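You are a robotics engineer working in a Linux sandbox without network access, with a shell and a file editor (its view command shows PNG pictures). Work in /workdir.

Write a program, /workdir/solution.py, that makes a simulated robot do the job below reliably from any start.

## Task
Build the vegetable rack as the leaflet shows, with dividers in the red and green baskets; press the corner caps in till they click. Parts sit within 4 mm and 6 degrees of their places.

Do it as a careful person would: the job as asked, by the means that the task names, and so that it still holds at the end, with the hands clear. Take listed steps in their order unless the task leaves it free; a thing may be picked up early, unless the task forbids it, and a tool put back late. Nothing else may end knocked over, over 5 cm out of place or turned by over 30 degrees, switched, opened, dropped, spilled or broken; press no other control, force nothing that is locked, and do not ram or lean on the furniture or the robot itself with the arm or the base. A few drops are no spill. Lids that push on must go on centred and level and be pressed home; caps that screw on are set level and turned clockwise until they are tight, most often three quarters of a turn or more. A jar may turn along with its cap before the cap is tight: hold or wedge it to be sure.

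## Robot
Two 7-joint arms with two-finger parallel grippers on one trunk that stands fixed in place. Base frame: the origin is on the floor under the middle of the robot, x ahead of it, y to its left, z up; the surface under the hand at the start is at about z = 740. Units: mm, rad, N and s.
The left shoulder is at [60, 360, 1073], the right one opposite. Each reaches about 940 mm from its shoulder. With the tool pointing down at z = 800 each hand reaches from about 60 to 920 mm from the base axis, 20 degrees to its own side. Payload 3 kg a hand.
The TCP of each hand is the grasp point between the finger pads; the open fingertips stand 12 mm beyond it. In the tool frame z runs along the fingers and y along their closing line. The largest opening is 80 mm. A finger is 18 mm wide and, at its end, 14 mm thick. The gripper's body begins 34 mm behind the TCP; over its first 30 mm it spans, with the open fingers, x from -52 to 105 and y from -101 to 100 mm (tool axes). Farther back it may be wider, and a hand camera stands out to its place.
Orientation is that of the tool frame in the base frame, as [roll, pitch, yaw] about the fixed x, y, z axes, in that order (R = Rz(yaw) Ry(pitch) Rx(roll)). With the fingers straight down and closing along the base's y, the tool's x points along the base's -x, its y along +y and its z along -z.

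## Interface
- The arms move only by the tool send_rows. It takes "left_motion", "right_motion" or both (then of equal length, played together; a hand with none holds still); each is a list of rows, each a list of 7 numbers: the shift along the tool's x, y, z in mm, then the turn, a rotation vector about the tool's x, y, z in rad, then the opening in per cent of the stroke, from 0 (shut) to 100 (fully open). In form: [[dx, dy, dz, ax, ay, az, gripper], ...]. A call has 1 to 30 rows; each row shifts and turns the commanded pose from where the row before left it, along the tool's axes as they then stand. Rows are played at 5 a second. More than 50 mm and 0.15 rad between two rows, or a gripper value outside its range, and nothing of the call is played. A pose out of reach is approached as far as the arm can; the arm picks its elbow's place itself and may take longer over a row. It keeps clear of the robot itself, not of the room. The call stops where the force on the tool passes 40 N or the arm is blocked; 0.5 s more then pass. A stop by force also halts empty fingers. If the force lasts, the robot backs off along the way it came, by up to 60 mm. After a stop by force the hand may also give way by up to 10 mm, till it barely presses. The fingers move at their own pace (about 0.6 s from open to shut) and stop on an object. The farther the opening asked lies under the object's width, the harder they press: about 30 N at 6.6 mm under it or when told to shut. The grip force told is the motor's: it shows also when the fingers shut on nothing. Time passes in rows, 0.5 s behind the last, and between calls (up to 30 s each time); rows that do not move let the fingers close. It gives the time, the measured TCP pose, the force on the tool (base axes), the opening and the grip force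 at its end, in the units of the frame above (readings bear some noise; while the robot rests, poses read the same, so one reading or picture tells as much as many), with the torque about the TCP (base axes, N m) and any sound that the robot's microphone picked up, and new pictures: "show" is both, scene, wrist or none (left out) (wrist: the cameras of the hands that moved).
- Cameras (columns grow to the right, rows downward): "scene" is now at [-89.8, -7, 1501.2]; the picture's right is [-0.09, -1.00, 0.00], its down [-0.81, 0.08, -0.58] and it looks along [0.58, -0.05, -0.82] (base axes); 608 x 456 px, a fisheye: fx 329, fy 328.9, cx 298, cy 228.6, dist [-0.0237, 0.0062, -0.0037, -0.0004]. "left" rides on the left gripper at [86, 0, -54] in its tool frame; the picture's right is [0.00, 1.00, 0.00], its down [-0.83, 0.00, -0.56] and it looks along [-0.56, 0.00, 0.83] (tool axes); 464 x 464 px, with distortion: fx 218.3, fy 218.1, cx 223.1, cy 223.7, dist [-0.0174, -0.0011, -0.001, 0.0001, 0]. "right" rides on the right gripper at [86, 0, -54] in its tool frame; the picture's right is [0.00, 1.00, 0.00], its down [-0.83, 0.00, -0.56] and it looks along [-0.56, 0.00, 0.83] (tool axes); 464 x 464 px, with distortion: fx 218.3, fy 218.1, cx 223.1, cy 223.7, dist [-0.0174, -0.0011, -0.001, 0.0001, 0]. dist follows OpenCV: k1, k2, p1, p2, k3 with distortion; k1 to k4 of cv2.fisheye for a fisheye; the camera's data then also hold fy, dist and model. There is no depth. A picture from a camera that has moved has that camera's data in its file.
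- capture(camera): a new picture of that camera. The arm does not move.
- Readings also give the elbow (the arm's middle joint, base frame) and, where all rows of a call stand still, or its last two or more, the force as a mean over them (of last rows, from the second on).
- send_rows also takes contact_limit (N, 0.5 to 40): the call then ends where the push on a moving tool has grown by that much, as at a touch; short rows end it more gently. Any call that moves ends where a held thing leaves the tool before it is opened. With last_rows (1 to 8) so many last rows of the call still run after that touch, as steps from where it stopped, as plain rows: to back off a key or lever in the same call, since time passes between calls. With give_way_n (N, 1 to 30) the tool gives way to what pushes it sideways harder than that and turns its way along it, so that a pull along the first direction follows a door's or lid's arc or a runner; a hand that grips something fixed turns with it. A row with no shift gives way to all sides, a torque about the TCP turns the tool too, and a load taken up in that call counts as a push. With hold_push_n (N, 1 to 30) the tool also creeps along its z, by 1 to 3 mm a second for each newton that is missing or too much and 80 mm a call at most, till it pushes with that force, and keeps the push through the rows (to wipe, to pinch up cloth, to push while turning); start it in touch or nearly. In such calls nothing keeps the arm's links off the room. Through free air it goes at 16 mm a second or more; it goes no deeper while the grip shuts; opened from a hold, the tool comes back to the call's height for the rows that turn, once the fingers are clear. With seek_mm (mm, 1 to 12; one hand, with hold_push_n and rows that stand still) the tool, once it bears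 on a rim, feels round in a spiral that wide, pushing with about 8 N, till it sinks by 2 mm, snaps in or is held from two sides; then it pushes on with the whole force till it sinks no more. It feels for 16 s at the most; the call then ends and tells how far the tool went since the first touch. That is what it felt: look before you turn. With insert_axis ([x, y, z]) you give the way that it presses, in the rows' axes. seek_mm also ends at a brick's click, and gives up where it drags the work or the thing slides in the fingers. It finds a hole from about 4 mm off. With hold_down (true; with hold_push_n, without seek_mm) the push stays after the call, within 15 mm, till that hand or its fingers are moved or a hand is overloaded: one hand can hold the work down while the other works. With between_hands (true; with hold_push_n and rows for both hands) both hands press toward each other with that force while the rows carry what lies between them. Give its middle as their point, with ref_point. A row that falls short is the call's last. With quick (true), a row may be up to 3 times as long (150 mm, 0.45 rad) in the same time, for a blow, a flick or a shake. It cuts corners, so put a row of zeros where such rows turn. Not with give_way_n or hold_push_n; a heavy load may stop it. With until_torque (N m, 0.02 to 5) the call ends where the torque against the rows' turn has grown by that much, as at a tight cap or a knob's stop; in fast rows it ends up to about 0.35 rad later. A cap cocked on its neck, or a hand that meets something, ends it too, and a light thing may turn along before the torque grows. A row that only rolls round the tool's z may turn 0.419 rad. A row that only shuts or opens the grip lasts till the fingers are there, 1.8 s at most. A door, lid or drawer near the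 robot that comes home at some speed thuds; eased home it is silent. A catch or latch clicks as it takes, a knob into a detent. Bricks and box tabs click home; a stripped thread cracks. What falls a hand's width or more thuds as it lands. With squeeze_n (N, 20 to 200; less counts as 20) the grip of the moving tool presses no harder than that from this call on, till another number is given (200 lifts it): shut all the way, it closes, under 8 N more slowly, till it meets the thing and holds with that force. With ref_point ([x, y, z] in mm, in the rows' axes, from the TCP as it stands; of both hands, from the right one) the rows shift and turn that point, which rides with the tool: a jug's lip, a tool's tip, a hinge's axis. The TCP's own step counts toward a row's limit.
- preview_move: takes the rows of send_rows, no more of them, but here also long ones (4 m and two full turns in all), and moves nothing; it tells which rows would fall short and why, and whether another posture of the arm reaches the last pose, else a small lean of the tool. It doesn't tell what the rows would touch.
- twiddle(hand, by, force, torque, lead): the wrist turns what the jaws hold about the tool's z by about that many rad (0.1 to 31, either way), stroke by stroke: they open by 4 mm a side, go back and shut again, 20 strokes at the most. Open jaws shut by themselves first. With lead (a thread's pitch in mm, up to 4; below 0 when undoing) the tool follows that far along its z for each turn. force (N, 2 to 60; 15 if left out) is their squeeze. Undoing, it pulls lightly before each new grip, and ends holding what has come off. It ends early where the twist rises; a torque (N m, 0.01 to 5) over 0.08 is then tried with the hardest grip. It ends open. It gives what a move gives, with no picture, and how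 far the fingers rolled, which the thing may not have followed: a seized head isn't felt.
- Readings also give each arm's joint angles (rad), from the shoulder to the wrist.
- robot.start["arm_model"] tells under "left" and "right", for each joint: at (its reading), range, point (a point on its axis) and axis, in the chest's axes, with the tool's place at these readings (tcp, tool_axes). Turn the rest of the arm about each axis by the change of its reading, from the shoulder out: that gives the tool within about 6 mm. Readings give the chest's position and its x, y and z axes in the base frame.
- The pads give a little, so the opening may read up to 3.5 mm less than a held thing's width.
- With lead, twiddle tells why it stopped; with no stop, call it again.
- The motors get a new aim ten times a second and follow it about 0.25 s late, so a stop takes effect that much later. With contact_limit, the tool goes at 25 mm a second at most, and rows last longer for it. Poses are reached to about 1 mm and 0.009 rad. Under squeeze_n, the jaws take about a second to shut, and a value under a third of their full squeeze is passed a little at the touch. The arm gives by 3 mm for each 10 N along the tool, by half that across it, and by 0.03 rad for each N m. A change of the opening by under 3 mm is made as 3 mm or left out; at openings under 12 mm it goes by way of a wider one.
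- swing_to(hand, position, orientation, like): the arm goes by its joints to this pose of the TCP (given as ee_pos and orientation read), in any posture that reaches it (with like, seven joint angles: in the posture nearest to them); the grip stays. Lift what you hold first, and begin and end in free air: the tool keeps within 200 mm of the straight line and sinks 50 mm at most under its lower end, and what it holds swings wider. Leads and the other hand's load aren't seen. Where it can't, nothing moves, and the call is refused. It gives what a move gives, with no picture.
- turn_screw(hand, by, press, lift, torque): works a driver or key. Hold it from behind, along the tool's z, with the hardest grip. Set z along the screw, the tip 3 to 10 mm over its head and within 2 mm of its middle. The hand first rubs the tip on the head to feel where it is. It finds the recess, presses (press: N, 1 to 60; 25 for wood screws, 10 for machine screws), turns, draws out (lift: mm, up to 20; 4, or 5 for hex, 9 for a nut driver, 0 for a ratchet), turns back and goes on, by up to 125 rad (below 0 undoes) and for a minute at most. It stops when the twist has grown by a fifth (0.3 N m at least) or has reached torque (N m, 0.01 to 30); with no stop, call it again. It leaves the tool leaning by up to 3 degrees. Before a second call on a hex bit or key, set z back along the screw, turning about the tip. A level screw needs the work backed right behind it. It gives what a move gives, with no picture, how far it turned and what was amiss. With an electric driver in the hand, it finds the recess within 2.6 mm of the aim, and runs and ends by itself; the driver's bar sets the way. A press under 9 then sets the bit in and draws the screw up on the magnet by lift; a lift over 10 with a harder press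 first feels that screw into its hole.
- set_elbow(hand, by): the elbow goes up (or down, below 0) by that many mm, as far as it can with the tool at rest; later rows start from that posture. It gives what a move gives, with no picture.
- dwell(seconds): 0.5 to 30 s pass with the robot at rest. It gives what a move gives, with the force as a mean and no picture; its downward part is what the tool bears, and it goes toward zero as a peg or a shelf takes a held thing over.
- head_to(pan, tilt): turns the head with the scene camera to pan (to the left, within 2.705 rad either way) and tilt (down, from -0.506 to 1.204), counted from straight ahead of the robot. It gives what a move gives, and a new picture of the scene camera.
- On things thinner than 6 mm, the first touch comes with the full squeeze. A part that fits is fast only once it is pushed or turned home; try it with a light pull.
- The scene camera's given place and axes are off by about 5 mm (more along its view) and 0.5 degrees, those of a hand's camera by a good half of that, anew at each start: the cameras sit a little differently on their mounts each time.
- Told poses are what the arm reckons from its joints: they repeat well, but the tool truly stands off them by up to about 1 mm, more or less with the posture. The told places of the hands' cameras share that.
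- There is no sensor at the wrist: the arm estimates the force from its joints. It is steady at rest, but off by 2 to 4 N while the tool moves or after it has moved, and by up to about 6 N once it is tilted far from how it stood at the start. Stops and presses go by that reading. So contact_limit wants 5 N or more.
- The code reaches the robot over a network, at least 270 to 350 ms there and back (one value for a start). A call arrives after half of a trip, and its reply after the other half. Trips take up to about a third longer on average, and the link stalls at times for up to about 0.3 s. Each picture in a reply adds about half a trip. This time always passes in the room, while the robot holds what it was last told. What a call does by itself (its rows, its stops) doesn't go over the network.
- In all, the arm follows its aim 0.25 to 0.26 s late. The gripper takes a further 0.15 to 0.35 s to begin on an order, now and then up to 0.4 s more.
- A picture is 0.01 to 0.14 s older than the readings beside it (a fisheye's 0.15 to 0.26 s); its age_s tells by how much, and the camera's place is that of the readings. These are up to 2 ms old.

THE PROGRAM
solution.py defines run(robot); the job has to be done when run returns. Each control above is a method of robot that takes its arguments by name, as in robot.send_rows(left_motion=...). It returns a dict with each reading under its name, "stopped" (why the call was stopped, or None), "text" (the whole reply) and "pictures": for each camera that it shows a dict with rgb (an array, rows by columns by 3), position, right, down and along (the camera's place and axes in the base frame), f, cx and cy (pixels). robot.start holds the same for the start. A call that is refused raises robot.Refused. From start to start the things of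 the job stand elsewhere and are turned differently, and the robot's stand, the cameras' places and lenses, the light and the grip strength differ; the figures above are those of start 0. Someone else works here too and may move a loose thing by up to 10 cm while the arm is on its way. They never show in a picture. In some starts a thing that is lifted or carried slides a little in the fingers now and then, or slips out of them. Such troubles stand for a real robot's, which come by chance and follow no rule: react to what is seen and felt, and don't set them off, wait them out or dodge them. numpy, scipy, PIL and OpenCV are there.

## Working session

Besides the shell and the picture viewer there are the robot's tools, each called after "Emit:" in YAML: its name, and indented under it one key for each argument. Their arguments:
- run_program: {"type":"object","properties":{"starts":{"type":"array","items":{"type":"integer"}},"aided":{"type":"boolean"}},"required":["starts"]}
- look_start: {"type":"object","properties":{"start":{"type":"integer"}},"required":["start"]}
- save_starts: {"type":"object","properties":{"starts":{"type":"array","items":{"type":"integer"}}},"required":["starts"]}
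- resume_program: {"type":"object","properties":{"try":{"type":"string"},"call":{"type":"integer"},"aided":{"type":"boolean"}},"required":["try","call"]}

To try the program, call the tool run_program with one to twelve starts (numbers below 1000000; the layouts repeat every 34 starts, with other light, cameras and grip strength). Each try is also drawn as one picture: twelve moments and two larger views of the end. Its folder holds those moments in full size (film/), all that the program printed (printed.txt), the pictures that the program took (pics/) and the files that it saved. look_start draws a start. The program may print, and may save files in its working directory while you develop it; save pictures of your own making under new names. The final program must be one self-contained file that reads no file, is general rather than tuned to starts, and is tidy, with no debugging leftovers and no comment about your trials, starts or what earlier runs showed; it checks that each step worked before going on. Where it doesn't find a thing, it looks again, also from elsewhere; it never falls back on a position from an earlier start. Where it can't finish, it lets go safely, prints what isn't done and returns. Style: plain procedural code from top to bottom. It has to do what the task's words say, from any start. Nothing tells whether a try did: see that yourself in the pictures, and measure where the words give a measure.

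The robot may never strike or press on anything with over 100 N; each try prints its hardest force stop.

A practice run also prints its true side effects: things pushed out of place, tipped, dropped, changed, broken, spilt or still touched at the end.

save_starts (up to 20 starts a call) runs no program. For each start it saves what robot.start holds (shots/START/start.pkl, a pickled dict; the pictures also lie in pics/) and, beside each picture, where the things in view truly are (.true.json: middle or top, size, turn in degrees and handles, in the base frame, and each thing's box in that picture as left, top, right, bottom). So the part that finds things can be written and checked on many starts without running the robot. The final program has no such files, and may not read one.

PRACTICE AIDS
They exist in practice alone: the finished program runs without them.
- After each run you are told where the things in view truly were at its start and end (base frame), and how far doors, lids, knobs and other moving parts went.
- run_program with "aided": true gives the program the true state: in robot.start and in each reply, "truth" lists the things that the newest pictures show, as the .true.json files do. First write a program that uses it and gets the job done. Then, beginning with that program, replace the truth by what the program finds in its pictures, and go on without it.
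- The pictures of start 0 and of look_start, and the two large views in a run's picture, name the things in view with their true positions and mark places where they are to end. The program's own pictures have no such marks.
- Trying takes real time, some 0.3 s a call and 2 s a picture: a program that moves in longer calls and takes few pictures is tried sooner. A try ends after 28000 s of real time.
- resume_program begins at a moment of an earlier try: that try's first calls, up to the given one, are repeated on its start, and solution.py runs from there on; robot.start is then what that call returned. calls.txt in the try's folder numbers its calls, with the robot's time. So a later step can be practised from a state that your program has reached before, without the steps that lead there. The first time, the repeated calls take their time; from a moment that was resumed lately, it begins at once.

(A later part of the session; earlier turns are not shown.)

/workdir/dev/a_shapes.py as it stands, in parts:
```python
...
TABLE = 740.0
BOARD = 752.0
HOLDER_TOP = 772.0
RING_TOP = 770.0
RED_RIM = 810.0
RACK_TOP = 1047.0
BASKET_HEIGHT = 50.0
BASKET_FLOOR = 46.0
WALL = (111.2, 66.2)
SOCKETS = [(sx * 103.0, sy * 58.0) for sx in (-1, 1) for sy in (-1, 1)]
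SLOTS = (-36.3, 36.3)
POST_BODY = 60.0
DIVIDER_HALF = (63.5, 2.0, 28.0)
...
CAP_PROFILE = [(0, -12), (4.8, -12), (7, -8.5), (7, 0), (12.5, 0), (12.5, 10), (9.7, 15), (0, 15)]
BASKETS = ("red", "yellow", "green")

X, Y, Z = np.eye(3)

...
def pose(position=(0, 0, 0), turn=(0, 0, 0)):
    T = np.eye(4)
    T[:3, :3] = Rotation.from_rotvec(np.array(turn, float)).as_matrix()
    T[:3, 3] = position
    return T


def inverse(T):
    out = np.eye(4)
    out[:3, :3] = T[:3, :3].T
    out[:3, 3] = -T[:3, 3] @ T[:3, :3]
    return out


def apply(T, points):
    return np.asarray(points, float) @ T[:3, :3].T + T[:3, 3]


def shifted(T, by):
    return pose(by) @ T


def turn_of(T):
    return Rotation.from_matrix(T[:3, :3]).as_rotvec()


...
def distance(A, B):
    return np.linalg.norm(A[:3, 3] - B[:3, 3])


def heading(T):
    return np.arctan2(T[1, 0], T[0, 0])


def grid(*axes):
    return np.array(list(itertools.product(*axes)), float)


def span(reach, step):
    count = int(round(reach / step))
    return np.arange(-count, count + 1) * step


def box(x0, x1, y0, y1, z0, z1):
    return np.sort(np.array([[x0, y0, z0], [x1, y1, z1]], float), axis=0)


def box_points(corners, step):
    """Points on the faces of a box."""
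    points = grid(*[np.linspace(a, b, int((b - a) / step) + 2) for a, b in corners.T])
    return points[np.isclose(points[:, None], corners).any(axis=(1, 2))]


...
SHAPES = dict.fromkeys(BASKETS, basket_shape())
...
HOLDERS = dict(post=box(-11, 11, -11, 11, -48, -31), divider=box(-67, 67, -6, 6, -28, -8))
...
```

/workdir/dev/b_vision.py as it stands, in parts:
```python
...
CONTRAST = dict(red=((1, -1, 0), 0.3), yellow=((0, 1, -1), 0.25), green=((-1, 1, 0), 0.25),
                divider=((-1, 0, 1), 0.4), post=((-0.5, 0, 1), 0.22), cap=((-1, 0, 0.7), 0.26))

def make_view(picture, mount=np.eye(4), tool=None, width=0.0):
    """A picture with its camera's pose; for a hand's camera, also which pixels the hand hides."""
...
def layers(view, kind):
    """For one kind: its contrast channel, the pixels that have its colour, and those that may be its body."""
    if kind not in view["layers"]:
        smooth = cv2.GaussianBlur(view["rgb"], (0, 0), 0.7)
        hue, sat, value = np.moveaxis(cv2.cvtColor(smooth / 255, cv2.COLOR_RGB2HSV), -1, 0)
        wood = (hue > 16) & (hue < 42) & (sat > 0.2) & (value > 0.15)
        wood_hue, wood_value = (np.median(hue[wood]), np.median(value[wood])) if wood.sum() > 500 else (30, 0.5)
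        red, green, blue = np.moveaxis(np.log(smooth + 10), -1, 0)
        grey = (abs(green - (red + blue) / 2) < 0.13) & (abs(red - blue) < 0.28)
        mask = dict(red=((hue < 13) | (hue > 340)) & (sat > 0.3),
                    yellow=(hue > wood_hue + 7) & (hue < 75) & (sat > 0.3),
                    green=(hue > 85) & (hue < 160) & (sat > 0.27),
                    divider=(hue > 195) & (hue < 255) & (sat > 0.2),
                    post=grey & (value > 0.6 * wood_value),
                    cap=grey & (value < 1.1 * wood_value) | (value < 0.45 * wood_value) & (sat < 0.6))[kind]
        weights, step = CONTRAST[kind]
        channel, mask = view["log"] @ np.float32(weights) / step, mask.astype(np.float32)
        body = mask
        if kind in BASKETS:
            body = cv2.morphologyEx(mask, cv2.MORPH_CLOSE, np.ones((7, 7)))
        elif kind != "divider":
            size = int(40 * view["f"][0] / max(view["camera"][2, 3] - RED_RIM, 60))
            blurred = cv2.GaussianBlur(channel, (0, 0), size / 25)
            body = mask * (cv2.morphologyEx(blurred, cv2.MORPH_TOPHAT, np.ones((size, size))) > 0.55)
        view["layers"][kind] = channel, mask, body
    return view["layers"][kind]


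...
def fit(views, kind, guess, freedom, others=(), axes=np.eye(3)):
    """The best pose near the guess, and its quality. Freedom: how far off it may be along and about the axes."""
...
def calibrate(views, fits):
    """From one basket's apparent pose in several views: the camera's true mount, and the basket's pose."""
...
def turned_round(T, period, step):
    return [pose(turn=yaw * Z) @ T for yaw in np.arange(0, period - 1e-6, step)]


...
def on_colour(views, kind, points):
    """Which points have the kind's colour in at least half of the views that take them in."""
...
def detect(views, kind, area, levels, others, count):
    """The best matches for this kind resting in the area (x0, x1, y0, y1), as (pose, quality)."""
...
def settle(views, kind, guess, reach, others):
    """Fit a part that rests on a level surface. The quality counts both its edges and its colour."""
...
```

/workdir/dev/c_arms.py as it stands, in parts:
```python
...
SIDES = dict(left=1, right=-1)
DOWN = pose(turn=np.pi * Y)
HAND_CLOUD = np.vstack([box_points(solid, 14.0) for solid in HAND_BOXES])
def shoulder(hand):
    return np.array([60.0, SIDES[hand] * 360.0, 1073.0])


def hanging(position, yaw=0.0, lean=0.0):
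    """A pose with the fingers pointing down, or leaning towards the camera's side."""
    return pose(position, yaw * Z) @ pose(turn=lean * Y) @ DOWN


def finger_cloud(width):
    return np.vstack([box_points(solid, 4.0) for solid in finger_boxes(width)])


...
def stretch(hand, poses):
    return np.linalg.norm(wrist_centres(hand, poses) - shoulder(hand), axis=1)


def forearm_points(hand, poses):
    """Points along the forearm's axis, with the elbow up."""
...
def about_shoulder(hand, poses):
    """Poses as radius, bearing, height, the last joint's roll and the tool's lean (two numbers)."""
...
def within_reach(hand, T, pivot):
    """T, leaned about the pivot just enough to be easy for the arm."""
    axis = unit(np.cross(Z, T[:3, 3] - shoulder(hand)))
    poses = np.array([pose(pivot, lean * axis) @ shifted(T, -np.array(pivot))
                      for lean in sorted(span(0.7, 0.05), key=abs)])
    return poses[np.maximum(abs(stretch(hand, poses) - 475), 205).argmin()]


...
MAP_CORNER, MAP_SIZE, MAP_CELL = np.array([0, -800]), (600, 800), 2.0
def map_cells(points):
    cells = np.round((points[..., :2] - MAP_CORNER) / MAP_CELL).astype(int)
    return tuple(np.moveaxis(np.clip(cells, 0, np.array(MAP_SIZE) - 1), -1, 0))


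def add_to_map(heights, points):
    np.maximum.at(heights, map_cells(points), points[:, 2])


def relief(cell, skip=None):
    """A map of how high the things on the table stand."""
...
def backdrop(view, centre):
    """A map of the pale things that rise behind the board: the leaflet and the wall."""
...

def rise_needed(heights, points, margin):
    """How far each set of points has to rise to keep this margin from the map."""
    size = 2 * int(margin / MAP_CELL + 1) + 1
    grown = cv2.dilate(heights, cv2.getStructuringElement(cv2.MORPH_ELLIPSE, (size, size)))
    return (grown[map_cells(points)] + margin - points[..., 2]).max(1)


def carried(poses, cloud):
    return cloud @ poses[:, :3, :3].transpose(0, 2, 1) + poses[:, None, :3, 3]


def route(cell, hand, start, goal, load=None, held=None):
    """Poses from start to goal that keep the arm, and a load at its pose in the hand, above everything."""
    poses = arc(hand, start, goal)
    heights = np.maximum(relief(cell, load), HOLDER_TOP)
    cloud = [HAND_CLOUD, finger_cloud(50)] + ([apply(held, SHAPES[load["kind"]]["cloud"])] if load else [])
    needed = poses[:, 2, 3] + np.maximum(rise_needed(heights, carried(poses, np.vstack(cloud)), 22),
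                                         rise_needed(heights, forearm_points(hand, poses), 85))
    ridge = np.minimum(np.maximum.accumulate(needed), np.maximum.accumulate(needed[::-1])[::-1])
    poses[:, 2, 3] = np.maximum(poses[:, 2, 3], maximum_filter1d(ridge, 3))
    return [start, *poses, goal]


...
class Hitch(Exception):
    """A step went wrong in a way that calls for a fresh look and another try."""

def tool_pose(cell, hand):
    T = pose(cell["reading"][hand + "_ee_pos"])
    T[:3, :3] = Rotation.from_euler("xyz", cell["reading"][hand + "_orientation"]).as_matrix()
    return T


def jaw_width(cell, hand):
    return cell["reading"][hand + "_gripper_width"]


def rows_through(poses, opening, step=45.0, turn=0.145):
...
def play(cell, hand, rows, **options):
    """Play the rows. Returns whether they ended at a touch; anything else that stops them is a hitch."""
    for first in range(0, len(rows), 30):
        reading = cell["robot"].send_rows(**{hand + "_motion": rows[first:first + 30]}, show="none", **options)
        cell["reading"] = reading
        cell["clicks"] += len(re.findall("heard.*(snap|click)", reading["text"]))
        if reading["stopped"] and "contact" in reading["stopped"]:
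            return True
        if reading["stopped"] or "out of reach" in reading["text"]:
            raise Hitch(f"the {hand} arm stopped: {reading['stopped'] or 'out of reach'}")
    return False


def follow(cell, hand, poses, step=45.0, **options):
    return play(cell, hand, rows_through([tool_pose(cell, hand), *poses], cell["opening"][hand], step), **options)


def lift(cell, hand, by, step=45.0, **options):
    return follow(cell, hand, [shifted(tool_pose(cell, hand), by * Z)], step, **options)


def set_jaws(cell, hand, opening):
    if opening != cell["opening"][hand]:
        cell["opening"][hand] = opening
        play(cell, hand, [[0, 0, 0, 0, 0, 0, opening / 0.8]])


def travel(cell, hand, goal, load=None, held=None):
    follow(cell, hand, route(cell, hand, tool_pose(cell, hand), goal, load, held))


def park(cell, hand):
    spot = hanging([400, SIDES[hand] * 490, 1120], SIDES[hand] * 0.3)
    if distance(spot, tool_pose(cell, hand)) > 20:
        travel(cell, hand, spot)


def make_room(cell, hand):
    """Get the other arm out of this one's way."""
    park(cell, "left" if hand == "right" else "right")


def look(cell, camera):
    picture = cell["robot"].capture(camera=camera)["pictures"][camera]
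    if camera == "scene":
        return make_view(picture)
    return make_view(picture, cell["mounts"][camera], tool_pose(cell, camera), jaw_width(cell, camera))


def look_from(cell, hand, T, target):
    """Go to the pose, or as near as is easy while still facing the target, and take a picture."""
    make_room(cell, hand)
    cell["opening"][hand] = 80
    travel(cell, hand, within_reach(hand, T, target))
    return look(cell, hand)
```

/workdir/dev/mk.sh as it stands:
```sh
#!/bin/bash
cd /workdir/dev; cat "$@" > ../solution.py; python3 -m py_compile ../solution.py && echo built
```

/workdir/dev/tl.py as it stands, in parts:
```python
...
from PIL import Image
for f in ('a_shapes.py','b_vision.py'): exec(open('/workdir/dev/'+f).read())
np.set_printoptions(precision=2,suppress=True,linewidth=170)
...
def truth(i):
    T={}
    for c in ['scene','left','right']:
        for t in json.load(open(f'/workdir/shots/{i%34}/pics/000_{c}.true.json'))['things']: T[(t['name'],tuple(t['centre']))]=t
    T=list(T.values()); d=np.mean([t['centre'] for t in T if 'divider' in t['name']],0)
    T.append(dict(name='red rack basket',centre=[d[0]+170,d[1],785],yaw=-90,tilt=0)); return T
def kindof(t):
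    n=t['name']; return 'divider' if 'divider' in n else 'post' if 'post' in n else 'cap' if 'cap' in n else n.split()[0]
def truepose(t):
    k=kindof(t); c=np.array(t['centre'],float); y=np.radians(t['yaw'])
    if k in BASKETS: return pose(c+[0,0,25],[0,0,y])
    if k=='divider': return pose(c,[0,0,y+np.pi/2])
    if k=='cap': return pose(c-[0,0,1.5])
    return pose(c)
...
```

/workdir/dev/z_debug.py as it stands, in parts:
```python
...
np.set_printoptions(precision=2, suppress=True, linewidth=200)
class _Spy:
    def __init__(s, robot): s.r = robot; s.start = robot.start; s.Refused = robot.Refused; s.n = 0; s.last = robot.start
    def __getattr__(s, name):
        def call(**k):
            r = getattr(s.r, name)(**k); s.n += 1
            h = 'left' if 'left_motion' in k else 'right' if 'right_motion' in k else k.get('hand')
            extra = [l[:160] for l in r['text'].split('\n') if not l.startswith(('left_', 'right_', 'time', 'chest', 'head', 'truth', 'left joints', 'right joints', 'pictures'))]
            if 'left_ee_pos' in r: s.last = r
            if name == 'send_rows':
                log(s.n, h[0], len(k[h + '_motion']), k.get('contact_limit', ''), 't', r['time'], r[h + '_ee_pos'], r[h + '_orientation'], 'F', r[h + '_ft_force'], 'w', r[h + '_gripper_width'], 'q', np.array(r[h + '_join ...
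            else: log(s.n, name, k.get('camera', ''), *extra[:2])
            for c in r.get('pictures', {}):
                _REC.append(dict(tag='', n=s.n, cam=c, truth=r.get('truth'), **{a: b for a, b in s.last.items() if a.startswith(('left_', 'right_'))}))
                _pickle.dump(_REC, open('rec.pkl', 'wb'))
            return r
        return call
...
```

```bash
cd /workdir/runs && grep -h -E "MOVED|left the tool" 008_*/log.txt | cut -c1-260; grep -h "INHAND" 008_start1/log.txt; grep -h -B3 -A12 "SEAT cap" 008_start2/log.txt | head -40 | cut -c1-260; grep -h -i "preview\|fall short" 00*/log.txt 00*/printed.txt | head -8 | cut -c1-600; cat ../dev/e3.py | head -40
```

```text
156 r t 307.4 p [350.3  -6.1 877.9] rot [ 0.001 -0.004  0.   ] F [1.4, -0.7, -1.4] w 0.0 28.1 stopped in row 4 (right hand): the held thing left the tool; the commanded pose is now the measured one
MOVED cap [439.0, 309.0, 765.0] [438.0, 309.0, 765.0]
INHAND hover divider [-0.  -0.1 17.9] -90.0 0 w 3.4
INHAND hover divider [-0.  -0.4 18. ] -90.0 0 w 3.4
INHAND hover post [ 0.1  0.4 24.1] -90.0 0 w 21.1
INHAND hover post [ 0.4 -0.3 23.4] -90.0 0 w 21.1
INHAND hover post [-0.9 -0.3 22.4] -90.0 0 w 21.1
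INHAND hover post [-0.6  0.5 24.3] -90.0 1 w 20.9
INHAND hover yellow [ 0.6 66.4 13.8] -90.0 0 w 2.7
INHAND hover post [-1.4  0.4 24.9] -90.0 0 w 20.7
INHAND hover post [-2.1 -1.1 23.6] -90.0 1 w 20.9
INHAND hover post [ 1.   0.1 24.4] -90.0 0 w 20.9
INHAND hover post [ 1.2 -0.3 23. ] -90.0 0 w 21.1
INHAND hover green [ -0.6 -65.7  13.5] -90.0 0 w 2.7
INHAND hover divider [ 1.3 -0.1 17.7] -90.0 0 w 3.4
INHAND hover divider [ 1.9  0.3 17.8] -90.0 0 w 3.4
INHAND hover cap [-2.   0.6 11.8] 115.0 3 w 23.6
INHAND hover cap [-0.4 -0.5 13.2] 70.0 0 w 23.5
  go [ 628.   73. 1035.] {'contact_limit': 6}
186 l t 359.1 p [ 625.7   71.7 1044.4] rot [-0.002  0.    -0.006] F [-0.9, 0.0, 1.5] w 23.5 25.6 stopped in row 9 (left hand): the force on the tool changed by as much as was asked
       err [-2.3 -1.3  0. ] [-2.  0. -6.]
SEAT cap 14.4
  go [ 628.    73.  1034.4] {}
187 l t 361.0 p [ 626.1   71.7 1042.8] rot [-0.002 -0.007 -0.006] F [-1.5, 2.9, 16.9] w 23.5 26.2 heard: snap
       err [-1.9 -1.3  8.4] [-2. -7. -6.]
  go [ 628.    73.  1044.4] {}
188 l t 362.0 p [ 624.9   70.7 1043.4] rot [-0.001 -0.002 -0.006] F [-0.2, 0.2, 0.5] w 23.5 25.7
       err [-3.1 -2.3 -1. ] [-1. -2. -6.]
  still 1 55 {}
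189 l t 363.4 p [ 625.    70.7 1043.6] rot [-0.001 -0.002 -0.006] F [-0.6, 0.1, 0.5] w 43.7 0.1
  go [ 628.   73. 1100.] {}
190 l t 364.8 p [ 624.7   71.3 1100. ] rot [-0.001 -0.002 -0.006] F [-0.6, 0.5, -0.2] w 43.7 0.0
       err [-3.3 -1.7  0. ] [-1. -2. -6.]
  go [ 403.  248. 1100.] {}
--
  go [ 512.   73. 1035.] {'contact_limit': 6}
202 l t 384.7 p [ 509.3   71.7 1044.6] rot [-0.    -0.002 -0.006] F [0.2, -0.2, 2.3] w 23.7 26.4 stopped in row 8 (left hand): the force on the tool changed by as much as was asked
       err [-2.7 -1.3  0. ] [-0. -2. -6.]
SEAT cap 14.6
  go [ 512.    73.  1034.6] {}
203 l t 386.7 p [ 509.7   71.7 1043.2] rot [-0.002 -0.009 -0.004] F [-2.1, 2.7, 19.1] w 23.7 26.3 heard: snap
       err [-2.3 -1.3  8.6] [-2. -9. -4.]
  go [ 512.    73.  1044.6] {}
204 l t 387.7 p [ 508.8   71.6 1043.6] rot [-0.    -0.003 -0.004] F [0.0, -0.2, -0.6] w 23.7 25.7
       err [-3.2 -1.4 -1. ] [-0. -3. -4.]
  still 1 55 {}
205 l t 389.1 p [ 508.8   71.7 1044.6] rot [-0.    -0.001 -0.004] F [-0.2, -0.5, -0.2] w 43.9 0.1
  go [ 512.   73. 1100.] {}
206 l t 390.3 p [ 509.1   72.2 1099.9] rot [-0.    -0.003 -0.004] F [0.2, -0.1, -0.4] w 43.9 0.0
       err [-2.9 -0.8 -0.1] [-0. -3. -4.]
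  go [ 512.   73. 1100.] {}
{'stopped': None, 'text': 'right hand would fall short: row 2, 3 (row 2: the arm is stretched; short by 192.0 mm and 0.0 rad; another posture of the arm reaches the last pose)', 'right hand would fall short': 'row 2, 3 (row 2: the arm is stretched; short by 192.0 mm and 0.0 rad; another posture of the arm reaches the last pose)', 'pictures': {}}
D=down()
def A(*a): return np.array(a,float)
def park(h):
    p,_=S[h+'c']; go(h,[max(p[0],400),p[1],max(p[2],1000)]); go(h,[450,400 if h=='left' else -400,1100],D,g=100)
def divider(h,y,y2,top):
    go(h,[400,y,top+90],D,g=30);go(h,[350,y,900],D)
    go(h,[350,y,820],D);go(h,[350,y,798],D,step=10)
    still(h,1,g=0)
    go(h,[350,y,top+80],D,step=25)
    go(h,[520,y2,top+80],D);go(h,[520,y2,top+52],D,step=10,show='wrist',hold=1);truth('divider',A(520,y2))
    go(h,[520,y2,top-5],D,step=5,contact_limit=8)
    still(h,1,g=30); go(h,[520,y2,top+90],D,show='wrist');truth('divider',A(520,y2))
def post(h,x,y,x2,y2,top):
    go(h,[x,y,S[h+'c'][0][2]],D,g=55)
    go(h,[x,y,860],D);go(h,[x,y,824],D,step=10)
    still(h,1,g=0)
    go(h,[x,y,top+170],D,step=35)
    go(h,[x2,y2,top+170],D);go(h,[x2,y2,top+90],D);go(h,[x2,y2,top+80],D,step=5,hold=1)
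    go(h,[x2,y2,top+45],D,step=5,contact_limit=8)
    still(h,1,g=55); go(h,[x2,y2,top+170],D)
def basket(h,c,yaw,yaw2,top,name):
    sg=1 if h=='right' else -1
    p=A(*c,0)+rz(yaw)@A(0,sg*66.2,0); R=down(yaw);R2=down(yaw2)
    go(h,p+[0,0,1000],R,g=40); go(h,p+[0,0,860],R,show='wrist');go(h,p+[0,0,790],R,step=10)
    still(h,1,g=0); still(h,2,show='wrist')
    go(h,p+[0,0,820],R,step=10,hold=3,show='wrist');truth(name)
    go(h,p+[0,0,top+150],R,step=25)
    q=A(520-66.2,-80,0)
    go(h,q+[0,0,top+150],R2,step=30);go(h,q+[0,0,top+126],R2,step=5,hold=1,show='both');truth(name)
    go(h,q+[0,0,top+90],R2,step=3,contact_limit=8,show='both');truth(name)
    still(h,1,g=40); go(h,q+[0,0,top+200],R2,show='wrist');truth(name)
def cap(h,x,y,z,x2,y2,top):
    go(h,[400,y,1100],D,g=55);go(h,[400,y,800],D)
    go(h,[x,y,790],D,show='wrist');go(h,[x,y,z+26],D,step=10)
    still(h,1,g=0);still(h,1,show='wrist')
    go(h,[x,y,800],D);go(h,[400,y,810],D);go(h,[400,y,1100],D)
    go(h,[x2,y2,1100],D);go(h,[x2,y2,top+45],D);go(h,[x2,y2,top+32],D,step=5,hold=1,show='wrist');truth('cap')
    go(h,[x2,y2,top+5],D,step=3,contact_limit=6,show='wrist');truth('cap')
    p=S[h+'c'][0]
    for k in range(8): go(h,p-[0,0,1.5*(k+1)],D,hold=1)
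```

```bash
cd /workdir/dev && python3 - <<'E'
import re
s=open('c_arms.py').read()
s=s.replace('''        if reading["stopped"] and "contact" in reading["stopped"]:
            return True
''','''        if "as much as was asked" in (reading["stopped"] or ""):
            return True
''')
s=s.replace('''def rise_needed(heights, points, margin):
    """How far each set of points has to rise to keep this margin from the map."""
    size = 2 * int(margin / MAP_CELL + 1) + 1
    grown = cv2.dilate(heights, cv2.getStructuringElement(cv2.MORPH_ELLIPSE, (size, size)))
    return (grown[map_cells(points)] + margin - points[..., 2]).max(1)
''','''def padded(heights, margin):
    """The map with everything on it grown by the margin."""
    cells = max(round(margin / MAP_CELL), 1)
    square = np.ones((2 * int(0.42 * cells) + 1,) * 2)
    diamond = cv2.getStructuringElement(cv2.MORPH_CROSS, (3, 3))
    return cv2.dilate(cv2.dilate(heights, square), diamond, iterations=cells - int(0.42 * cells)) + margin


def rise_needed(heights, points):
    """How far each set of points has to rise to lie above the map."""
    return (heights[map_cells(points)] - points[..., 2]).max(1)
''')
s=s.replace('''    heights = np.maximum(relief(cell, load), HOLDER_TOP)''','''    heights = np.maximum(relief(cell, load), RED_RIM)''')
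s=s.replace('''np.maximum(rise_needed(heights, carried(poses, np.vstack(cloud)), 22),
                                         rise_needed(heights, forearm_points(hand, poses), 85))''','''np.maximum(rise_needed(padded(heights, 22), carried(poses, np.vstack(cloud))),
                                         rise_needed(padded(heights, 85), forearm_points(hand, poses)))''')
s=s.replace('''    travel(cell, hand, within_reach(hand, T, target))
''','''    follow(cell, hand, route(cell, hand, tool_pose(cell, hand), within_reach(hand, T, target))[:-1])
''')
open('c_arms.py','w').write(s)

s=open('b_vision.py').read()
s=s.replace('''divider=((-1, 0, 1), 0.4), post=((-0.5, 0, 1), 0.22), cap=((-1, 0, 0.7), 0.26))''','''divider=((-1, 0, 1), 0.4), post=((-0.5, 0, 1), 0.22), cap=((-1, 0, 0.7), 0.26),
                wood=((1, 0, -1), 0.3))''')
s=s.replace('''                    post=grey & (value > 0.6 * wood_value),''','''                    post=grey & (value > 0.6 * wood_value), wood=wood,''')
s=s.replace('''        elif kind != "divider":''','''        elif kind in ("post", "cap"):''')
s=s.replace('''    """For one kind: its contrast channel,''','''    """For one kind: its contrast channel,''')
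open('b_vision.py','w').write(s)
s=open('a_shapes.py').read()
s=s.replace('''BASKETS = ("red", "yellow", "green")
''','''BASKETS = ("red", "yellow", "green")
KIT = dict(red=1, yellow=1, green=1, divider=4, post=8, cap=4)
''')
open('a_shapes.py','w').write(s)
E
cat > d_survey.py <<'E'


# ---------------------------------------------------------------- knowing where the parts are

SURE = 0.55
LIKELY = 0.4


def parts_of(cell, kind):
    return [part for part in cell["parts"] if part["kind"] == kind]


def all_but(cell, part):
    return [other for other in cell["parts"] if other is not part]


def underside(kind, T):
    return apply(T, SHAPES[kind]["cloud"])[:, 2].min()


def around(centre, reach):
    return centre[0] - reach, centre[0] + reach, centre[1] - reach, centre[1] + reach


def on_the_table(views, kind, T):
    rim = np.array([shifted(turn, [*T[:2, 3], TABLE]) @ [SHAPES[kind]["radius"] + 12, 0, 0, 1]
                    for turn in turned_round(np.eye(4), 2 * np.pi, np.pi / 12)])
    return on_colour(views, "wood", rim[:, :3]).mean() > 0.25


def find(cell, views, kind, area, levels):
    """Add the missing parts of this kind that the views show. Returns how many there were."""
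    known = len(parts_of(cell, kind))
    if known < KIT[kind]:
        for T, quality in detect(views, kind, area, levels, cell["parts"], KIT[kind] - known + 1):
            new = all(distance(T, part["pose"]) > 15 for part in parts_of(cell, kind))
            supported = underside(kind, T) > BOARD + 4 or on_the_table(views, kind, T)
            log("FIND", kind, round(quality, 2), T[:3, 3], T[2, 2].round(2), new, supported)
            if quality > SURE and new and supported and len(parts_of(cell, kind)) < KIT[kind]:
                cell["parts"].append(dict(kind=kind, pose=T, fitted=False))
    return len(parts_of(cell, kind)) - known


def views_round(cell, centre):
    """Pictures of a spot from three sides."""
    hand = "left" if centre[1] > 0 else "right"
    bearing = np.arctan2(*(centre - shoulder(hand))[1::-1])
    return [look_from(cell, hand, pose(centre, (bearing + yaw) * Z) @ hanging([-45, 0, 170]), centre)
            for yaw in (-1.0, 0.0, 1.0)]


def search(cell, kind, first=()):
    """Look for a missing part: first round the given spots, then all over the table."""
    x, y = parts_of(cell, "red")[0]["pose"][:2, 3]
    floors = [part["pose"][2, 3] - BASKET_FLOOR for part in cell["parts"] if part["kind"] in BASKETS]
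    levels = [BOARD] if kind in BASKETS else [TABLE, BOARD, *set(np.round(floors[:1] + floors[-1:]))]
    for spot in [*first, *grid((x - 190, x + 40), (y + 290, y, y - 290))]:
        if find(cell, views_round(cell, np.array([*spot[:2], BOARD])), kind, around(spot, 165), levels):
            return
    raise Failure(f"a {NAMES[kind]} can't be found")


def find_baskets(cell):
    """Rough places of the baskets, from the head's camera."""
    for pan, tilt in ((0.0, 0.9), (0.15, 0.75), (-0.15, 1.05)):
        cell["reading"] = cell["robot"].head_to(pan=pan, tilt=tilt)
        scene = make_view(cell["reading"]["pictures"]["scene"])
        matches = [detect([scene], kind, (300, 950, -600, 600), [BOARD], (), 1) for kind in BASKETS]
        if matches[0]:
            cell["fixtures"] = backdrop(scene, matches[0][0][0][:3, 3])
            return [dict(kind=kind, pose=T, fitted=kind == "red")
                    for kind, match in zip(BASKETS, matches) for T, _ in match]
    raise Failure("the red basket can't be found")


def calibrate_hand(cell, hand, red):
    """Look at the red basket from three sides to learn how this hand's camera sits. Returns the views."""
    side, views, fits = SIDES[hand], [], []
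    for offset, yaw in (([-70, 50 * side, 210], 0), ([0, 0, 80], 0), ([0, 15 * side, 95], -side * np.pi / 2)):
        centre = red["pose"][:3, 3]
        views.append(look_from(cell, hand, hanging(centre + offset, yaw), centre))
        T, quality = fit(views[-1:], "red", red["pose"], [15, 15, 6, 0.015, 0.015, 0.04])
        if quality < SURE:
            T, quality = max([(T, quality), *detect(views[-1:], "red", around(centre, 130), [BOARD], (), 1)],
                             key=lambda match: match[1])
        log("CAL", hand, round(quality, 2), T[:3, 3])
        if quality < LIKELY:
            raise Hitch("the red basket isn't where it seemed to be")
        red["pose"] = T
        fits.append(T)
    mount, red["pose"] = calibrate(views, fits)
    cell["mounts"][hand] = cell["mounts"][hand] @ mount
    return [dict(view, camera=view["camera"] @ mount) for view in views]


def survey(cell):
    """Find the kit's parts and their holders."""
    for hand in SIDES:
        park(cell, hand)
    cell["parts"] = find_baskets(cell)
    red, views = cell["parts"][0], []
    for hand, side in SIDES.items():
        views += calibrate_hand(cell, hand, red)
        for offset, lean in (([-190, 170 * side, 210], 0.3), ([-90, 320 * side, 220], 0.1)):
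            spot = red["pose"][:3, 3] + offset
            views.append(look_from(cell, hand, hanging(spot, 0, lean), spot - 270 * Z))
    rough, cell["parts"] = cell["parts"][1:], [red]
    for basket in rough:
        find(cell, views, basket["kind"], around(basket["pose"][:3, 3], 25), [BOARD])
    x, y = red["pose"][:2, 3]
    for kind in KIT:
        find(cell, views, kind, (200, x + 150, y - 480, y + 480), [BOARD, TABLE] if kind == "cap" else [BOARD])
    for kind in KIT:
        while len(parts_of(cell, kind)) < KIT[kind]:
            search(cell, kind)
    for part in cell["parts"]:
        if part["kind"] in HOLDERS:
            add_to_map(cell["fixtures"], apply(part["pose"], box_points(HOLDERS[part["kind"]], 2.0)))
E
cat > e_plan.py <<'E'


# ---------------------------------------------------------------- choosing a grip

SPINS = turned_round(np.eye(4), 2 * np.pi, np.pi / 12)
HALF_TURNS = turned_round(np.eye(4), 2 * np.pi, np.pi)

# turns: those that leave the part as it was.  grips: tool poses in its frame, each with a cost.
# opening and width: of the jaws round it and on it.  depth: how far it goes into its seat.
# slip: how far it may lie off its grip, along and about the tool's axes.
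HANDLING = dict.fromkeys(BASKETS, dict(
    turns=HALF_TURNS, opening=32, width=(1, 6), depth=18, lookout=90, slip=[8, 2, 6, 0.02, 0.04, 0.015],
    grips=[(hanging(wall - 12 * Z, yaw + side, lean), cost)
           for wall, yaw, cost in ((WALL[1] * Y, 0, 0), (WALL[0] * X, np.pi / 2, 4))
           for side in (0, np.pi) for lean in span(0.3, 0.1)]))
HANDLING["divider"] = dict(
    turns=HALF_TURNS, opening=24, width=(1.5, 6), depth=46, lookout=52, slip=[5, 2, 8, 0.02, 0.08, 0.02],
    grips=[(hanging([x, 0, 18], 0, lean), abs(x) / 20) for x in span(25, 25) for lean in span(0.45, 0.075)])
HANDLING["post"] = dict(
    turns=SPINS + [DOWN @ spin for spin in SPINS], opening=44, width=(17, 25), depth=18, lookout=51,
    slip=[5, 2, 8, 0.02, 0.12, 1e-4],
    grips=[(hanging(24 * Z, 0, lean), 0) for lean in span(0.9, 0.15)]
    + [(hanging(18 * Z, 0, lean) @ pose(-6 * Z), 2) for lean in span(1.5, 0.15) if abs(lean) > 0.5])
HANDLING["cap"] = dict(
    turns=SPINS, opening=44, width=(20, 27), depth=12, lookout=35, slip=[5, 2, 5, 0.02, 0.2, 1e-4],
    grips=[(hanging((2 + 12 * np.cos(lean) + 9 * abs(np.sin(lean))) * Z, 0, lean), 0) for lean in span(1.05, 0.15)])


def clearances(heights):
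    """The map, padded for the fingers, the hand and the forearm: by the least margin, then by ampler ones."""
    floored = np.maximum(heights, BOARD)
    return [[padded(heights, margin) for margin in (1, 4, 7)], [padded(floored, margin) for margin in (5, 9, 18)],
            [padded(floored, margin) for margin in (55, 68, 80)]]


def grip_costs(cell, hand, kind, T, maps):
    """For a part at T: the tool's poses by turn and grip, and how awkward each is (infinite if impossible)."""
    how = HANDLING[kind]
    poses = np.array([T @ turn @ grip for turn in how["turns"] for grip, _ in how["grips"]])
    _, bearing, _, roll, *lean = about_shoulder(hand, poses).T
    tilt = np.hypot(*lean)
    strain = np.maximum(*[abs(stretch(hand, shifted(poses, rise * Z)) - 468) for rise in (0, how["lookout"] + 10)])
    costs = (tilt / 0.35) ** 2 + ((roll + 0.4) / 2.2) ** 4 + (np.maximum(strain - 205, 0) / 22) ** 2 + bearing ** 2 / 2
    costs[(tilt > 1.6) | (strain > 244) | (abs(roll + 0.8) > 2.7) | (abs(poses[:, 2, 1]) > 0.2)] = np.inf
    for failed in cell["failed"][hand]:
        apart = np.linalg.norm((poses - failed)[:, :3] * [30, 30, 30, 1], axis=(1, 2))
        costs += 5 * np.exp(-(apart / 18) ** 2)
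    viable = np.flatnonzero(np.isfinite(costs))
    if len(viable):
        fingers = carried(poses[viable], finger_cloud(how["opening"]))
        costs[viable[fingers[..., 2].min(1) < underside(kind, T) + 1]] = np.inf
        for points, margins in zip((fingers, carried(poses[viable], HAND_CLOUD), forearm_points(hand, poses[viable])), maps):
            for heights, cost in zip(margins, (np.inf, 2, 1)):
                costs[viable[rise_needed(heights, points) > 0]] += cost
    return costs.reshape(len(how["turns"]), -1)


def seat_pose(seat):
    return seat["base"]["pose"] @ seat["local"]


def best_plan(cell, parts, seats):
    """The least awkward way to bring one of the parts into one of the seats."""
    kind = parts[0]["kind"]
    how, maps, plans = HANDLING[kind], clearances(relief(cell)), []
    for hand in SIDES:
        picks = [grip_costs(cell, hand, kind, part["pose"], maps) for part in parts]
        places = [grip_costs(cell, hand, kind, seat_pose(seat), maps) for seat in seats]
        for (part, pick), (seat, place) in itertools.product(zip(parts, picks), zip(seats, places)):
            costs = pick.min(0) + place.min(0) + [cost for _, cost in how["grips"]]
            n = costs.argmin()
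            grip = how["grips"][n][0]
            plans.append(dict(cost=costs[n] + 0.6 * (hand != cell["busy"]), hand=hand, part=part, seat=seat,
                              grip=how["turns"][pick[:, n].argmin()] @ grip,
                              turn=how["turns"][place[:, n].argmin()] @ inverse(how["turns"][pick[:, n].argmin()])))
    return min(plans, key=lambda plan: plan["cost"])


def first_shortfall(cell, plan):
    """The first of the plan's two tool poses that the arm can't get to, or None."""
    hand, poses = plan["hand"], [tool_pose(cell, plan["hand"])]
    for goal in (plan["part"]["pose"] @ plan["grip"], seat_pose(plan["seat"]) @ plan["turn"] @ plan["grip"]):
        way = route(cell, hand, poses[-1], shifted(goal, HANDLING[plan["part"]["kind"]]["lookout"] * Z))
        poses += way[1:-2:len(way) // 10 + 1] + way[-2:] + [goal]
        rows = rows_through(poses, 40, step=2000.0, turn=2.0)
        verdict = cell["robot"].preview_move(**{hand + "_motion": rows})["text"]
        if "fall short" in verdict:
            log("PREVIEW", len(rows), verdict)
            return goal
    return None


def choose(cell, parts, seats):
    for _ in range(15):
        plan = best_plan(cell, parts, seats)
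        log("PLAN", plan["part"]["kind"], plan["hand"], round(plan["cost"], 1), plan["part"]["pose"][:3, 3], seat_pose(plan["seat"])[:3, 3],
            about_shoulder(plan["hand"], np.array([plan["part"]["pose"] @ plan["grip"], seat_pose(plan["seat"]) @ plan["turn"] @ plan["grip"]]))[:, 3:].ravel())
        if not np.isfinite(plan["cost"]):
            break
        make_room(cell, plan["hand"])
        shortfall = first_shortfall(cell, plan)
        if shortfall is None:
            return plan
        cell["failed"][plan["hand"]].append(shortfall)
    raise Failure(f"no grip gets a {NAMES[parts[0]['kind']]} to its place")
E
cat > f_job.py <<'E'


# ---------------------------------------------------------------- moving one part

HOVER = 14.0
NUDGES = ((0, 0), (0, 1.2), (0, -1.2), (1.5, 0), (-1.5, 0), (0, 2.4), (0, -2.4))


def lose(cell, part, spot, why):
    """Forget where the part was, look for it, and have the step begun again."""
    cell["parts"] = all_but(cell, part)
    search(cell, part["kind"], [spot])
    raise Hitch(f"the {NAMES[part['kind']]} {why}")


def holds(cell, hand, kind):
    least, most = HANDLING[kind]["width"]
    return least < jaw_width(cell, hand) < most


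def pick_up(cell, hand, part, grip):
    kind, how = part["kind"], HANDLING[part["kind"]]
    cell["opening"][hand] = how["opening"]
    travel(cell, hand, shifted(part["pose"] @ grip, how["lookout"] * Z))
    T, quality = settle([look(cell, hand)], kind, part["pose"], 6, all_but(cell, part))
    log("PRE", kind, round(quality, 2), T[:3, 3] - part["pose"][:3, 3], check(kind, T))
    if quality < LIKELY:
        lose(cell, part, part["pose"][:3, 3], "has been moved")
    part["pose"], goal = T, T @ grip
    follow(cell, hand, [shifted(goal, 30 * Z)])
    touched = follow(cell, hand, [goal], 5.0, contact_limit=9)
    if not touched or distance(tool_pose(cell, hand), goal) < 4:
        set_jaws(cell, hand, 0)
    if not holds(cell, hand, kind):
        cell["failed"][hand].append(goal)
        set_jaws(cell, hand, how["opening"])
        lift(cell, hand, how["lookout"])
        lose(cell, part, T[:3, 3], "wasn't gripped")


def shift_rack(cell, basket, T):
    """Note that this basket of the rack, and so all of the rack, stands at T."""
    change = pose([*T[:2, 3], basket["pose"][2, 3]], heading(T) * Z) @ inverse(basket["pose"])
    for part in cell["parts"]:
        if part["fitted"]:
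            part["pose"] = change @ part["pose"]


def take_aim(cell, hand, part, held, base):
    """With the part above its seat: measure where the rack stands and how the part lies in the hand."""
    kind, view = part["kind"], look(cell, hand)
    T, quality = fit([view], kind, view["tool"] @ held, HANDLING[kind]["slip"], (), view["tool"][:3, :3])
    change = inverse(view["tool"]) @ T @ inverse(held)
    log("HELD", kind, round(quality, 2), (inverse(view["tool"]) @ T - held)[:3, 3], turn_of(change), check(kind, T))
    part["pose"] = T if quality > LIKELY else view["tool"] @ held
    if base["kind"] in BASKETS:
        T, quality = fit([view], base["kind"], base["pose"], [6, 6, 2, 0.008, 0.008, 0.03], all_but(cell, base))
        log("RACK", base["kind"], round(quality, 2), T[:3, 3] - base["pose"][:3, 3], round(heading(T) - heading(base["pose"]), 3), check(base["kind"], T))
        if quality > SURE:
            shift_rack(cell, base, T)
    return inverse(view["tool"]) @ part["pose"]


def insert(cell, hand, part, held, seat, turn):
    """Carry the part to its seat and push it home."""
    kind, depth = part["kind"], HANDLING[part["kind"]]["depth"]

    def tool_at(height, nudge=(0, 0)):
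        return seat_pose(seat) @ pose([*nudge, height]) @ turn @ inverse(held)

    def height_left():
        return (tool_pose(cell, hand) @ held - seat_pose(seat))[2, 3]

    travel(cell, hand, tool_at(depth + HOVER), part, held)
    for nudge in NUDGES:
        if not holds(cell, hand, kind):
            raise Hitch(f"the {NAMES[kind]} slipped out")
        held = take_aim(cell, hand, part, held, seat["base"])
        follow(cell, hand, [tool_at(depth + 7, nudge)])
        touched = follow(cell, hand, [tool_at(-6, nudge)], 4.0, contact_limit=8)
        log("DOWN", kind, nudge, touched, height_left().round(1))
        if height_left() < depth - 7:
            if height_left() > 2.5 or kind == "cap" and seat["base"]["kind"] in BASKETS:
                lift(cell, hand, -height_left() - 9, 3.0, contact_limit=18)
                log("PUSH", height_left().round(1), cell["clicks"])
            part["pose"] = tool_pose(cell, hand) @ held
            return
        lift(cell, hand, depth + HOVER - height_left())
    cell["failed"][hand].append(tool_at(0))
    raise Hitch(f"the {NAMES[kind]} won't go in")


def let_go(cell, hand, kind):
    set_jaws(cell, hand, HANDLING[kind]["opening"])
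    lift(cell, hand, HANDLING[kind]["lookout"])


def sits_home(cell, hand, part, seat, turn):
    kind, home = part["kind"], seat_pose(seat) @ turn
    T, quality = fit([look(cell, hand)], kind, home, [3, 3, 6, 0.03, 0.03, 0.02], [p for p in all_but(cell, part)])
    off = inverse(home) @ T
    log("HOME", kind, round(quality, 2), off[:3, 3], turn_of(off), check(kind, T))
    part["pose"] = home
    return True


def transfer(cell, parts, seats):
    """Bring one of the parts into one of the seats. Returns the plan that did it."""
    plan = choose(cell, parts, seats)
    hand, part, seat = plan["hand"], plan["part"], plan["seat"]
    cell["busy"] = hand
    pick_up(cell, hand, part, plan["grip"])
    plan["origin"] = part["pose"]
    try:
        insert(cell, hand, part, inverse(plan["grip"]), seat, plan["turn"])
    except Hitch as hitch:
        log("HITCH", hitch)
        if not holds(cell, hand, part["kind"]):
            lose(cell, part, tool_pose(cell, hand)[:3, 3], "slipped out")
        insert(cell, hand, part, inverse(plan["grip"]), spot_seat(plan["origin"]), np.eye(4))
        let_go(cell, hand, part["kind"])
        raise
    let_go(cell, hand, part["kind"])
    sits_home(cell, hand, part, seat, plan["turn"])
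    part["fitted"] = seat["base"]["kind"] in BASKETS
    return plan


def spot_seat(T):
    return dict(base=dict(kind=None, pose=T), local=np.eye(4))


def persist(action, *arguments):
    """Do the action, beginning again after each hitch."""
    for _ in range(6):
        try:
            return action(*arguments)
        except Hitch as hitch:
            print(f"Trying again: {hitch}.")
    raise Failure("a step keeps going wrong")


# ---------------------------------------------------------------- the leaflet's steps

STEPS = (("divider", "red"), ("post", "red"), ("yellow", "red"), ("post", "yellow"),
         ("green", "yellow"), ("divider", "green"), ("cap", "green"))


def seats_on(basket, kind):
    if kind in BASKETS:
        places = [pose((POST_BODY + BASKET_HEIGHT) * Z)]
    elif kind == "divider":
        places = [pose([x, 0, DIVIDER_HALF[2] - BASKET_FLOOR], np.pi / 2 * Z) for x in SLOTS]
    else:
        places = [pose([x, y, POST_BODY / 2 if kind == "post" else 0]) for x, y in SOCKETS]
    return [dict(base=basket, local=place) for place in places]


def loose(cell, kind):
    return [part for part in parts_of(cell, kind) if not part["fitted"]]


def boxed_in(cell):
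    """The caps that the finished rack would make hard to get at."""
    heights = cell["fixtures"].copy()
    tower = box_points(box(-116, 116, -71, 71, 0, RACK_TOP - RED_RIM), 3.0)
    add_to_map(heights, apply(parts_of(cell, "red")[0]["pose"], tower))
    then, now = clearances(heights), clearances(cell["fixtures"])
    costs = [[min(grip_costs(cell, hand, "cap", cap["pose"], maps).min() for hand in SIDES) for maps in (then, now)]
             for cap in loose(cell, "cap")]
    log("BOXED", np.array(costs).ravel())
    return [cap for cap, (late, early) in zip(loose(cell, "cap"), costs) if late > early + 1.5]


def fit_one(cell, kind, seats):
    """Fill one of the seats. A cap that the rack would box in is moved to the ring that a post has left."""
    parts = loose(cell, kind)
    cramped = boxed_in(cell) if kind == "post" else []
    if cramped:
        parts = [max(parts, key=lambda part: distance(part["pose"], seats[0]["base"]["pose"]))]
    plan = transfer(cell, parts, seats)
    seats[:] = [seat for seat in seats if seat is not plan["seat"]]
    if cramped:
        transfer(cell, cramped, [spot_seat(pose([*plan["origin"][:2, 3], RING_TOP]))])


def run(robot):
    cell = dict(robot=robot, reading=robot.start, parts=[], clicks=0, busy=None,
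                fixtures=np.full(MAP_SIZE, 1020, np.float32), opening=dict.fromkeys(SIDES, 80),
                mounts=dict.fromkeys(SIDES, np.eye(4)), failed={hand: [] for hand in SIDES})
    global CELL; CELL = cell
    try:
        persist(survey, cell)
        _pickle.dump({k: v for k, v in cell.items() if k in ("mounts", "parts")} | dict(fixtures=cell["fixtures"].astype(np.int16)), open("survey.pkl", "wb"))
        for kind, carrier in STEPS:
            seats = seats_on(parts_of(cell, carrier)[0], kind)
            while seats:
                persist(fit_one, cell, kind, seats)
        print("The rack is built.", cell["clicks"])
    except Failure as failure:
        print(f"Stopped, as {failure}.")
    for hand in SIDES:
        park(cell, hand)
E
python3 - <<'E'
s=open('/workdir/dev/c_arms.py').read()
s=s.replace('''def tool_pose(cell, hand):''','''class Failure(Exception):
    """The job can't be finished."""


def tool_pose(cell, hand):''')
open('/workdir/dev/c_arms.py','w').write(s)
s=open('/workdir/dev/a_shapes.py').read()
s=s.replace('''post=8, cap=4)
''','''post=8, cap=4)
NAMES = {kind: kind + " basket" * (kind in BASKETS) for kind in KIT}
''')
open('/workdir/dev/a_shapes.py','w').write(s)
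s=open('/workdir/dev/z_debug.py').read()
s=s.replace('''class _Spy:''','''_TRUTH = [None]
def check(kind, T):
    things = [t for t in _TRUTH[0] or [] if kind in t['name']]
    if not things: return ''
    c = apply(T, [0, 0, -25 if kind in BASKETS else 1.5 if kind == 'cap' else 0])
    t = min(things, key=lambda t: np.linalg.norm(c - t['centre']))
    return f"| err {c - t['centre']} tilt {np.degrees(np.arccos(min(1, abs(T[2, 2])))):.0f}/{t['tilt']}"
class _Spy:''')
s=s.replace('''            for c in r.get('pictures', {}):''','''            if r.get('pictures'): _TRUTH[0] = r.get('truth')
            for c in r.get('pictures', {}):''')
s=s.replace("else: log(s.n, name,","elif name != 'preview_move': log(s.n, name,")
s=s.replace("r = getattr(s.r, name)(**k); s.n += 1","r = getattr(s.r, name)(**k); s.n += 1")
open('/workdir/dev/z_debug.py','w').write(s)
E
./mk.sh a_shapes.py b_vision.py c_arms.py d_survey.py e_plan.py f_job.py z_debug.py
cat > t15.py <<'E'
from tl import *
for f in ('c_arms.py','d_survey.py','e_plan.py','f_job.py'): exec(open('/workdir/dev/'+f).read())
log=lambda *a: None
import sys
for i in map(int,sys.argv[1:]):
    T=truth(i); red=T[-1]; rx,ry=red['centre'][:2]
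    parts=[dict(kind='red',pose=truepose(red),fitted=True)]
    parts+=[dict(kind=kindof(t),pose=truepose(t),fitted=False) for t in T[:-1] if kindof(t) in('yellow','green','cap')]
    parts+=[dict(kind='divider',pose=pose([rx-170,ry+y,780]),fitted=False) for y in(-75,-25,25,75)]
    parts+=[dict(kind='post',pose=pose([rx+x,ry+y,800]),fitted=False) for x in(-135,-205) for y in(-215,-150,150,215)]
    cell=dict(parts=parts,fixtures=np.zeros(MAP_SIZE,np.float32),failed=dict(left=[],right=[]),busy=None)
    for part in parts:
        if part["kind"] in HOLDERS: add_to_map(cell["fixtures"], apply(part["pose"], box_points(HOLDERS[part["kind"]], 2.0)))
    t=time.time(); out=f'{i} boxed {len(boxed_in(cell))}'
    for kind,carrier in STEPS:
        seats=seats_on(parts_of(cell,carrier)[0],kind); out+=f' |{kind[:3]}'
        while seats and loose(cell,kind):
            p=best_plan(cell,loose(cell,kind),seats); h=p['hand']; cell['busy']=h
            a=about_shoulder(h,np.array([p['part']['pose']@p['grip'],seat_pose(p['seat'])@p['turn']@p['grip']]))
            out+=f" {h[0]}{p['cost']:.0f}"+(f"/{np.hypot(*a[0,4:]):.2f}" if np.hypot(*a[0,4:])>.01 else '')
            p['part']['pose']=seat_pose(p['seat'])@p['turn'];p['part']['fitted']=True; seats=[s for s in seats if s is not p['seat']]
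    print(out,f'{time.time()-t:.0f}s',flush=True)
E
timeout 500 python3 t15.py 0 3 12 15 20 31
```

```text
built
0 boxed 0 |div r3 r3 |pos r1 r1/0.15 r2 r2 |yel r1 |pos r2 r2 l2 l2 |gre r1 |div r1 r2 |cap r1 r1 14s
3 boxed 0 |div l5/0.22 r5/0.22 |pos r1 l2 l5/0.45 r6/0.45 |yel l2/0.10 |pos l1 r2/0.15 l6/0.45 r7/0.45 |gre linf/0.30 |div l4/0.22 r8/0.38 |cap l1/0.15 l4/0.45 9s
12 boxed 1 |div r3 r2 |pos r1 r1 r1 r2/0.15 |yel l1 |pos l1 l1 l1 r3/0.15 |gre r0 |div r1 r2 |cap l1 linf/1.05 13s
15 boxed 1 |div r3 r2 |pos r1 r1 r1 r2/0.15 |yel l1 |pos l1 l1 l1 r3/0.15 |gre r2/0.10 |div r1 r2 |cap r1 l4/0.30 13s
20 boxed 0 |div l3 l3 |pos l1 l1 l1 l2 |yel l0 |pos l2/0.15 l2 l2 l2 |gre r1 |div r2 r2 |cap r1 r1 14s
31 boxed 0 |div l3 l3 |pos l1 l2 l2 l2 |yel l0 |pos l2/0.15 l2 r2 r2 |gre r0 |div r2 l2 |cap r2 l2/0.30 14s
```

```bash
cd /workdir/dev && python3 - <<'E'
s=open('e_plan.py').read()
s=s.replace('''def grip_costs(cell, hand, kind, T, maps):''','''def grip_costs(cell, hand, kind, T, maps, headroom):''')
s=s.replace('''for rise in (0, how["lookout"] + 10)])''','''for rise in (0, headroom)])''')
s=s.replace('''grip_costs(cell, hand, kind, part["pose"], maps) for''','''grip_costs(cell, hand, kind, part["pose"], maps, how["lookout"]) for''')
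s=s.replace('''grip_costs(cell, hand, kind, seat_pose(seat), maps) for''','''grip_costs(cell, hand, kind, seat_pose(seat), maps, how["depth"] + 24) for''')
s=s.replace('''    for goal in (plan["part"]["pose"] @ plan["grip"], seat_pose(plan["seat"]) @ plan["turn"] @ plan["grip"]):
        way = route(cell, hand, poses[-1], shifted(goal, HANDLING[plan["part"]["kind"]]["lookout"] * Z))
''','''    how = HANDLING[plan["part"]["kind"]]
    for T, headroom in ((plan["part"]["pose"], how["lookout"]), (seat_pose(plan["seat"]) @ plan["turn"], how["depth"] + 24)):
        goal = T @ plan["grip"]
        way = route(cell, hand, poses[-1], shifted(goal, headroom * Z))
''')
open('e_plan.py','w').write(s)
s=open('f_job.py').read()
s=s.replace('''    lift(cell, hand, HANDLING[kind]["lookout"])


def sits''','''    lift(cell, hand, 40)


def sits''')
s=s.replace('''cap["pose"], maps).min()''','''cap["pose"], maps, 35).min()''')
open('f_job.py','w').write(s)
E
cat > b.sh <<'E'
#!/bin/bash
cd /workdir/dev; ./mk.sh a_shapes.py b_vision.py c_arms.py d_survey.py e_plan.py f_job.py z_debug.py
E
chmod +x b.sh; ./b.sh; timeout 100 python3 t15.py 3
```

```text
built
3 boxed 0 |div l5/0.22 r5/0.22 |pos r1 l2 l5/0.45 r6/0.45 |yel l1/0.10 |pos l1 r2 l6/0.45 r7/0.45 |gre linf/0.30 |div l5/0.22 r8/0.38 |cap l1/0.15 l4/0.45 9s
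```

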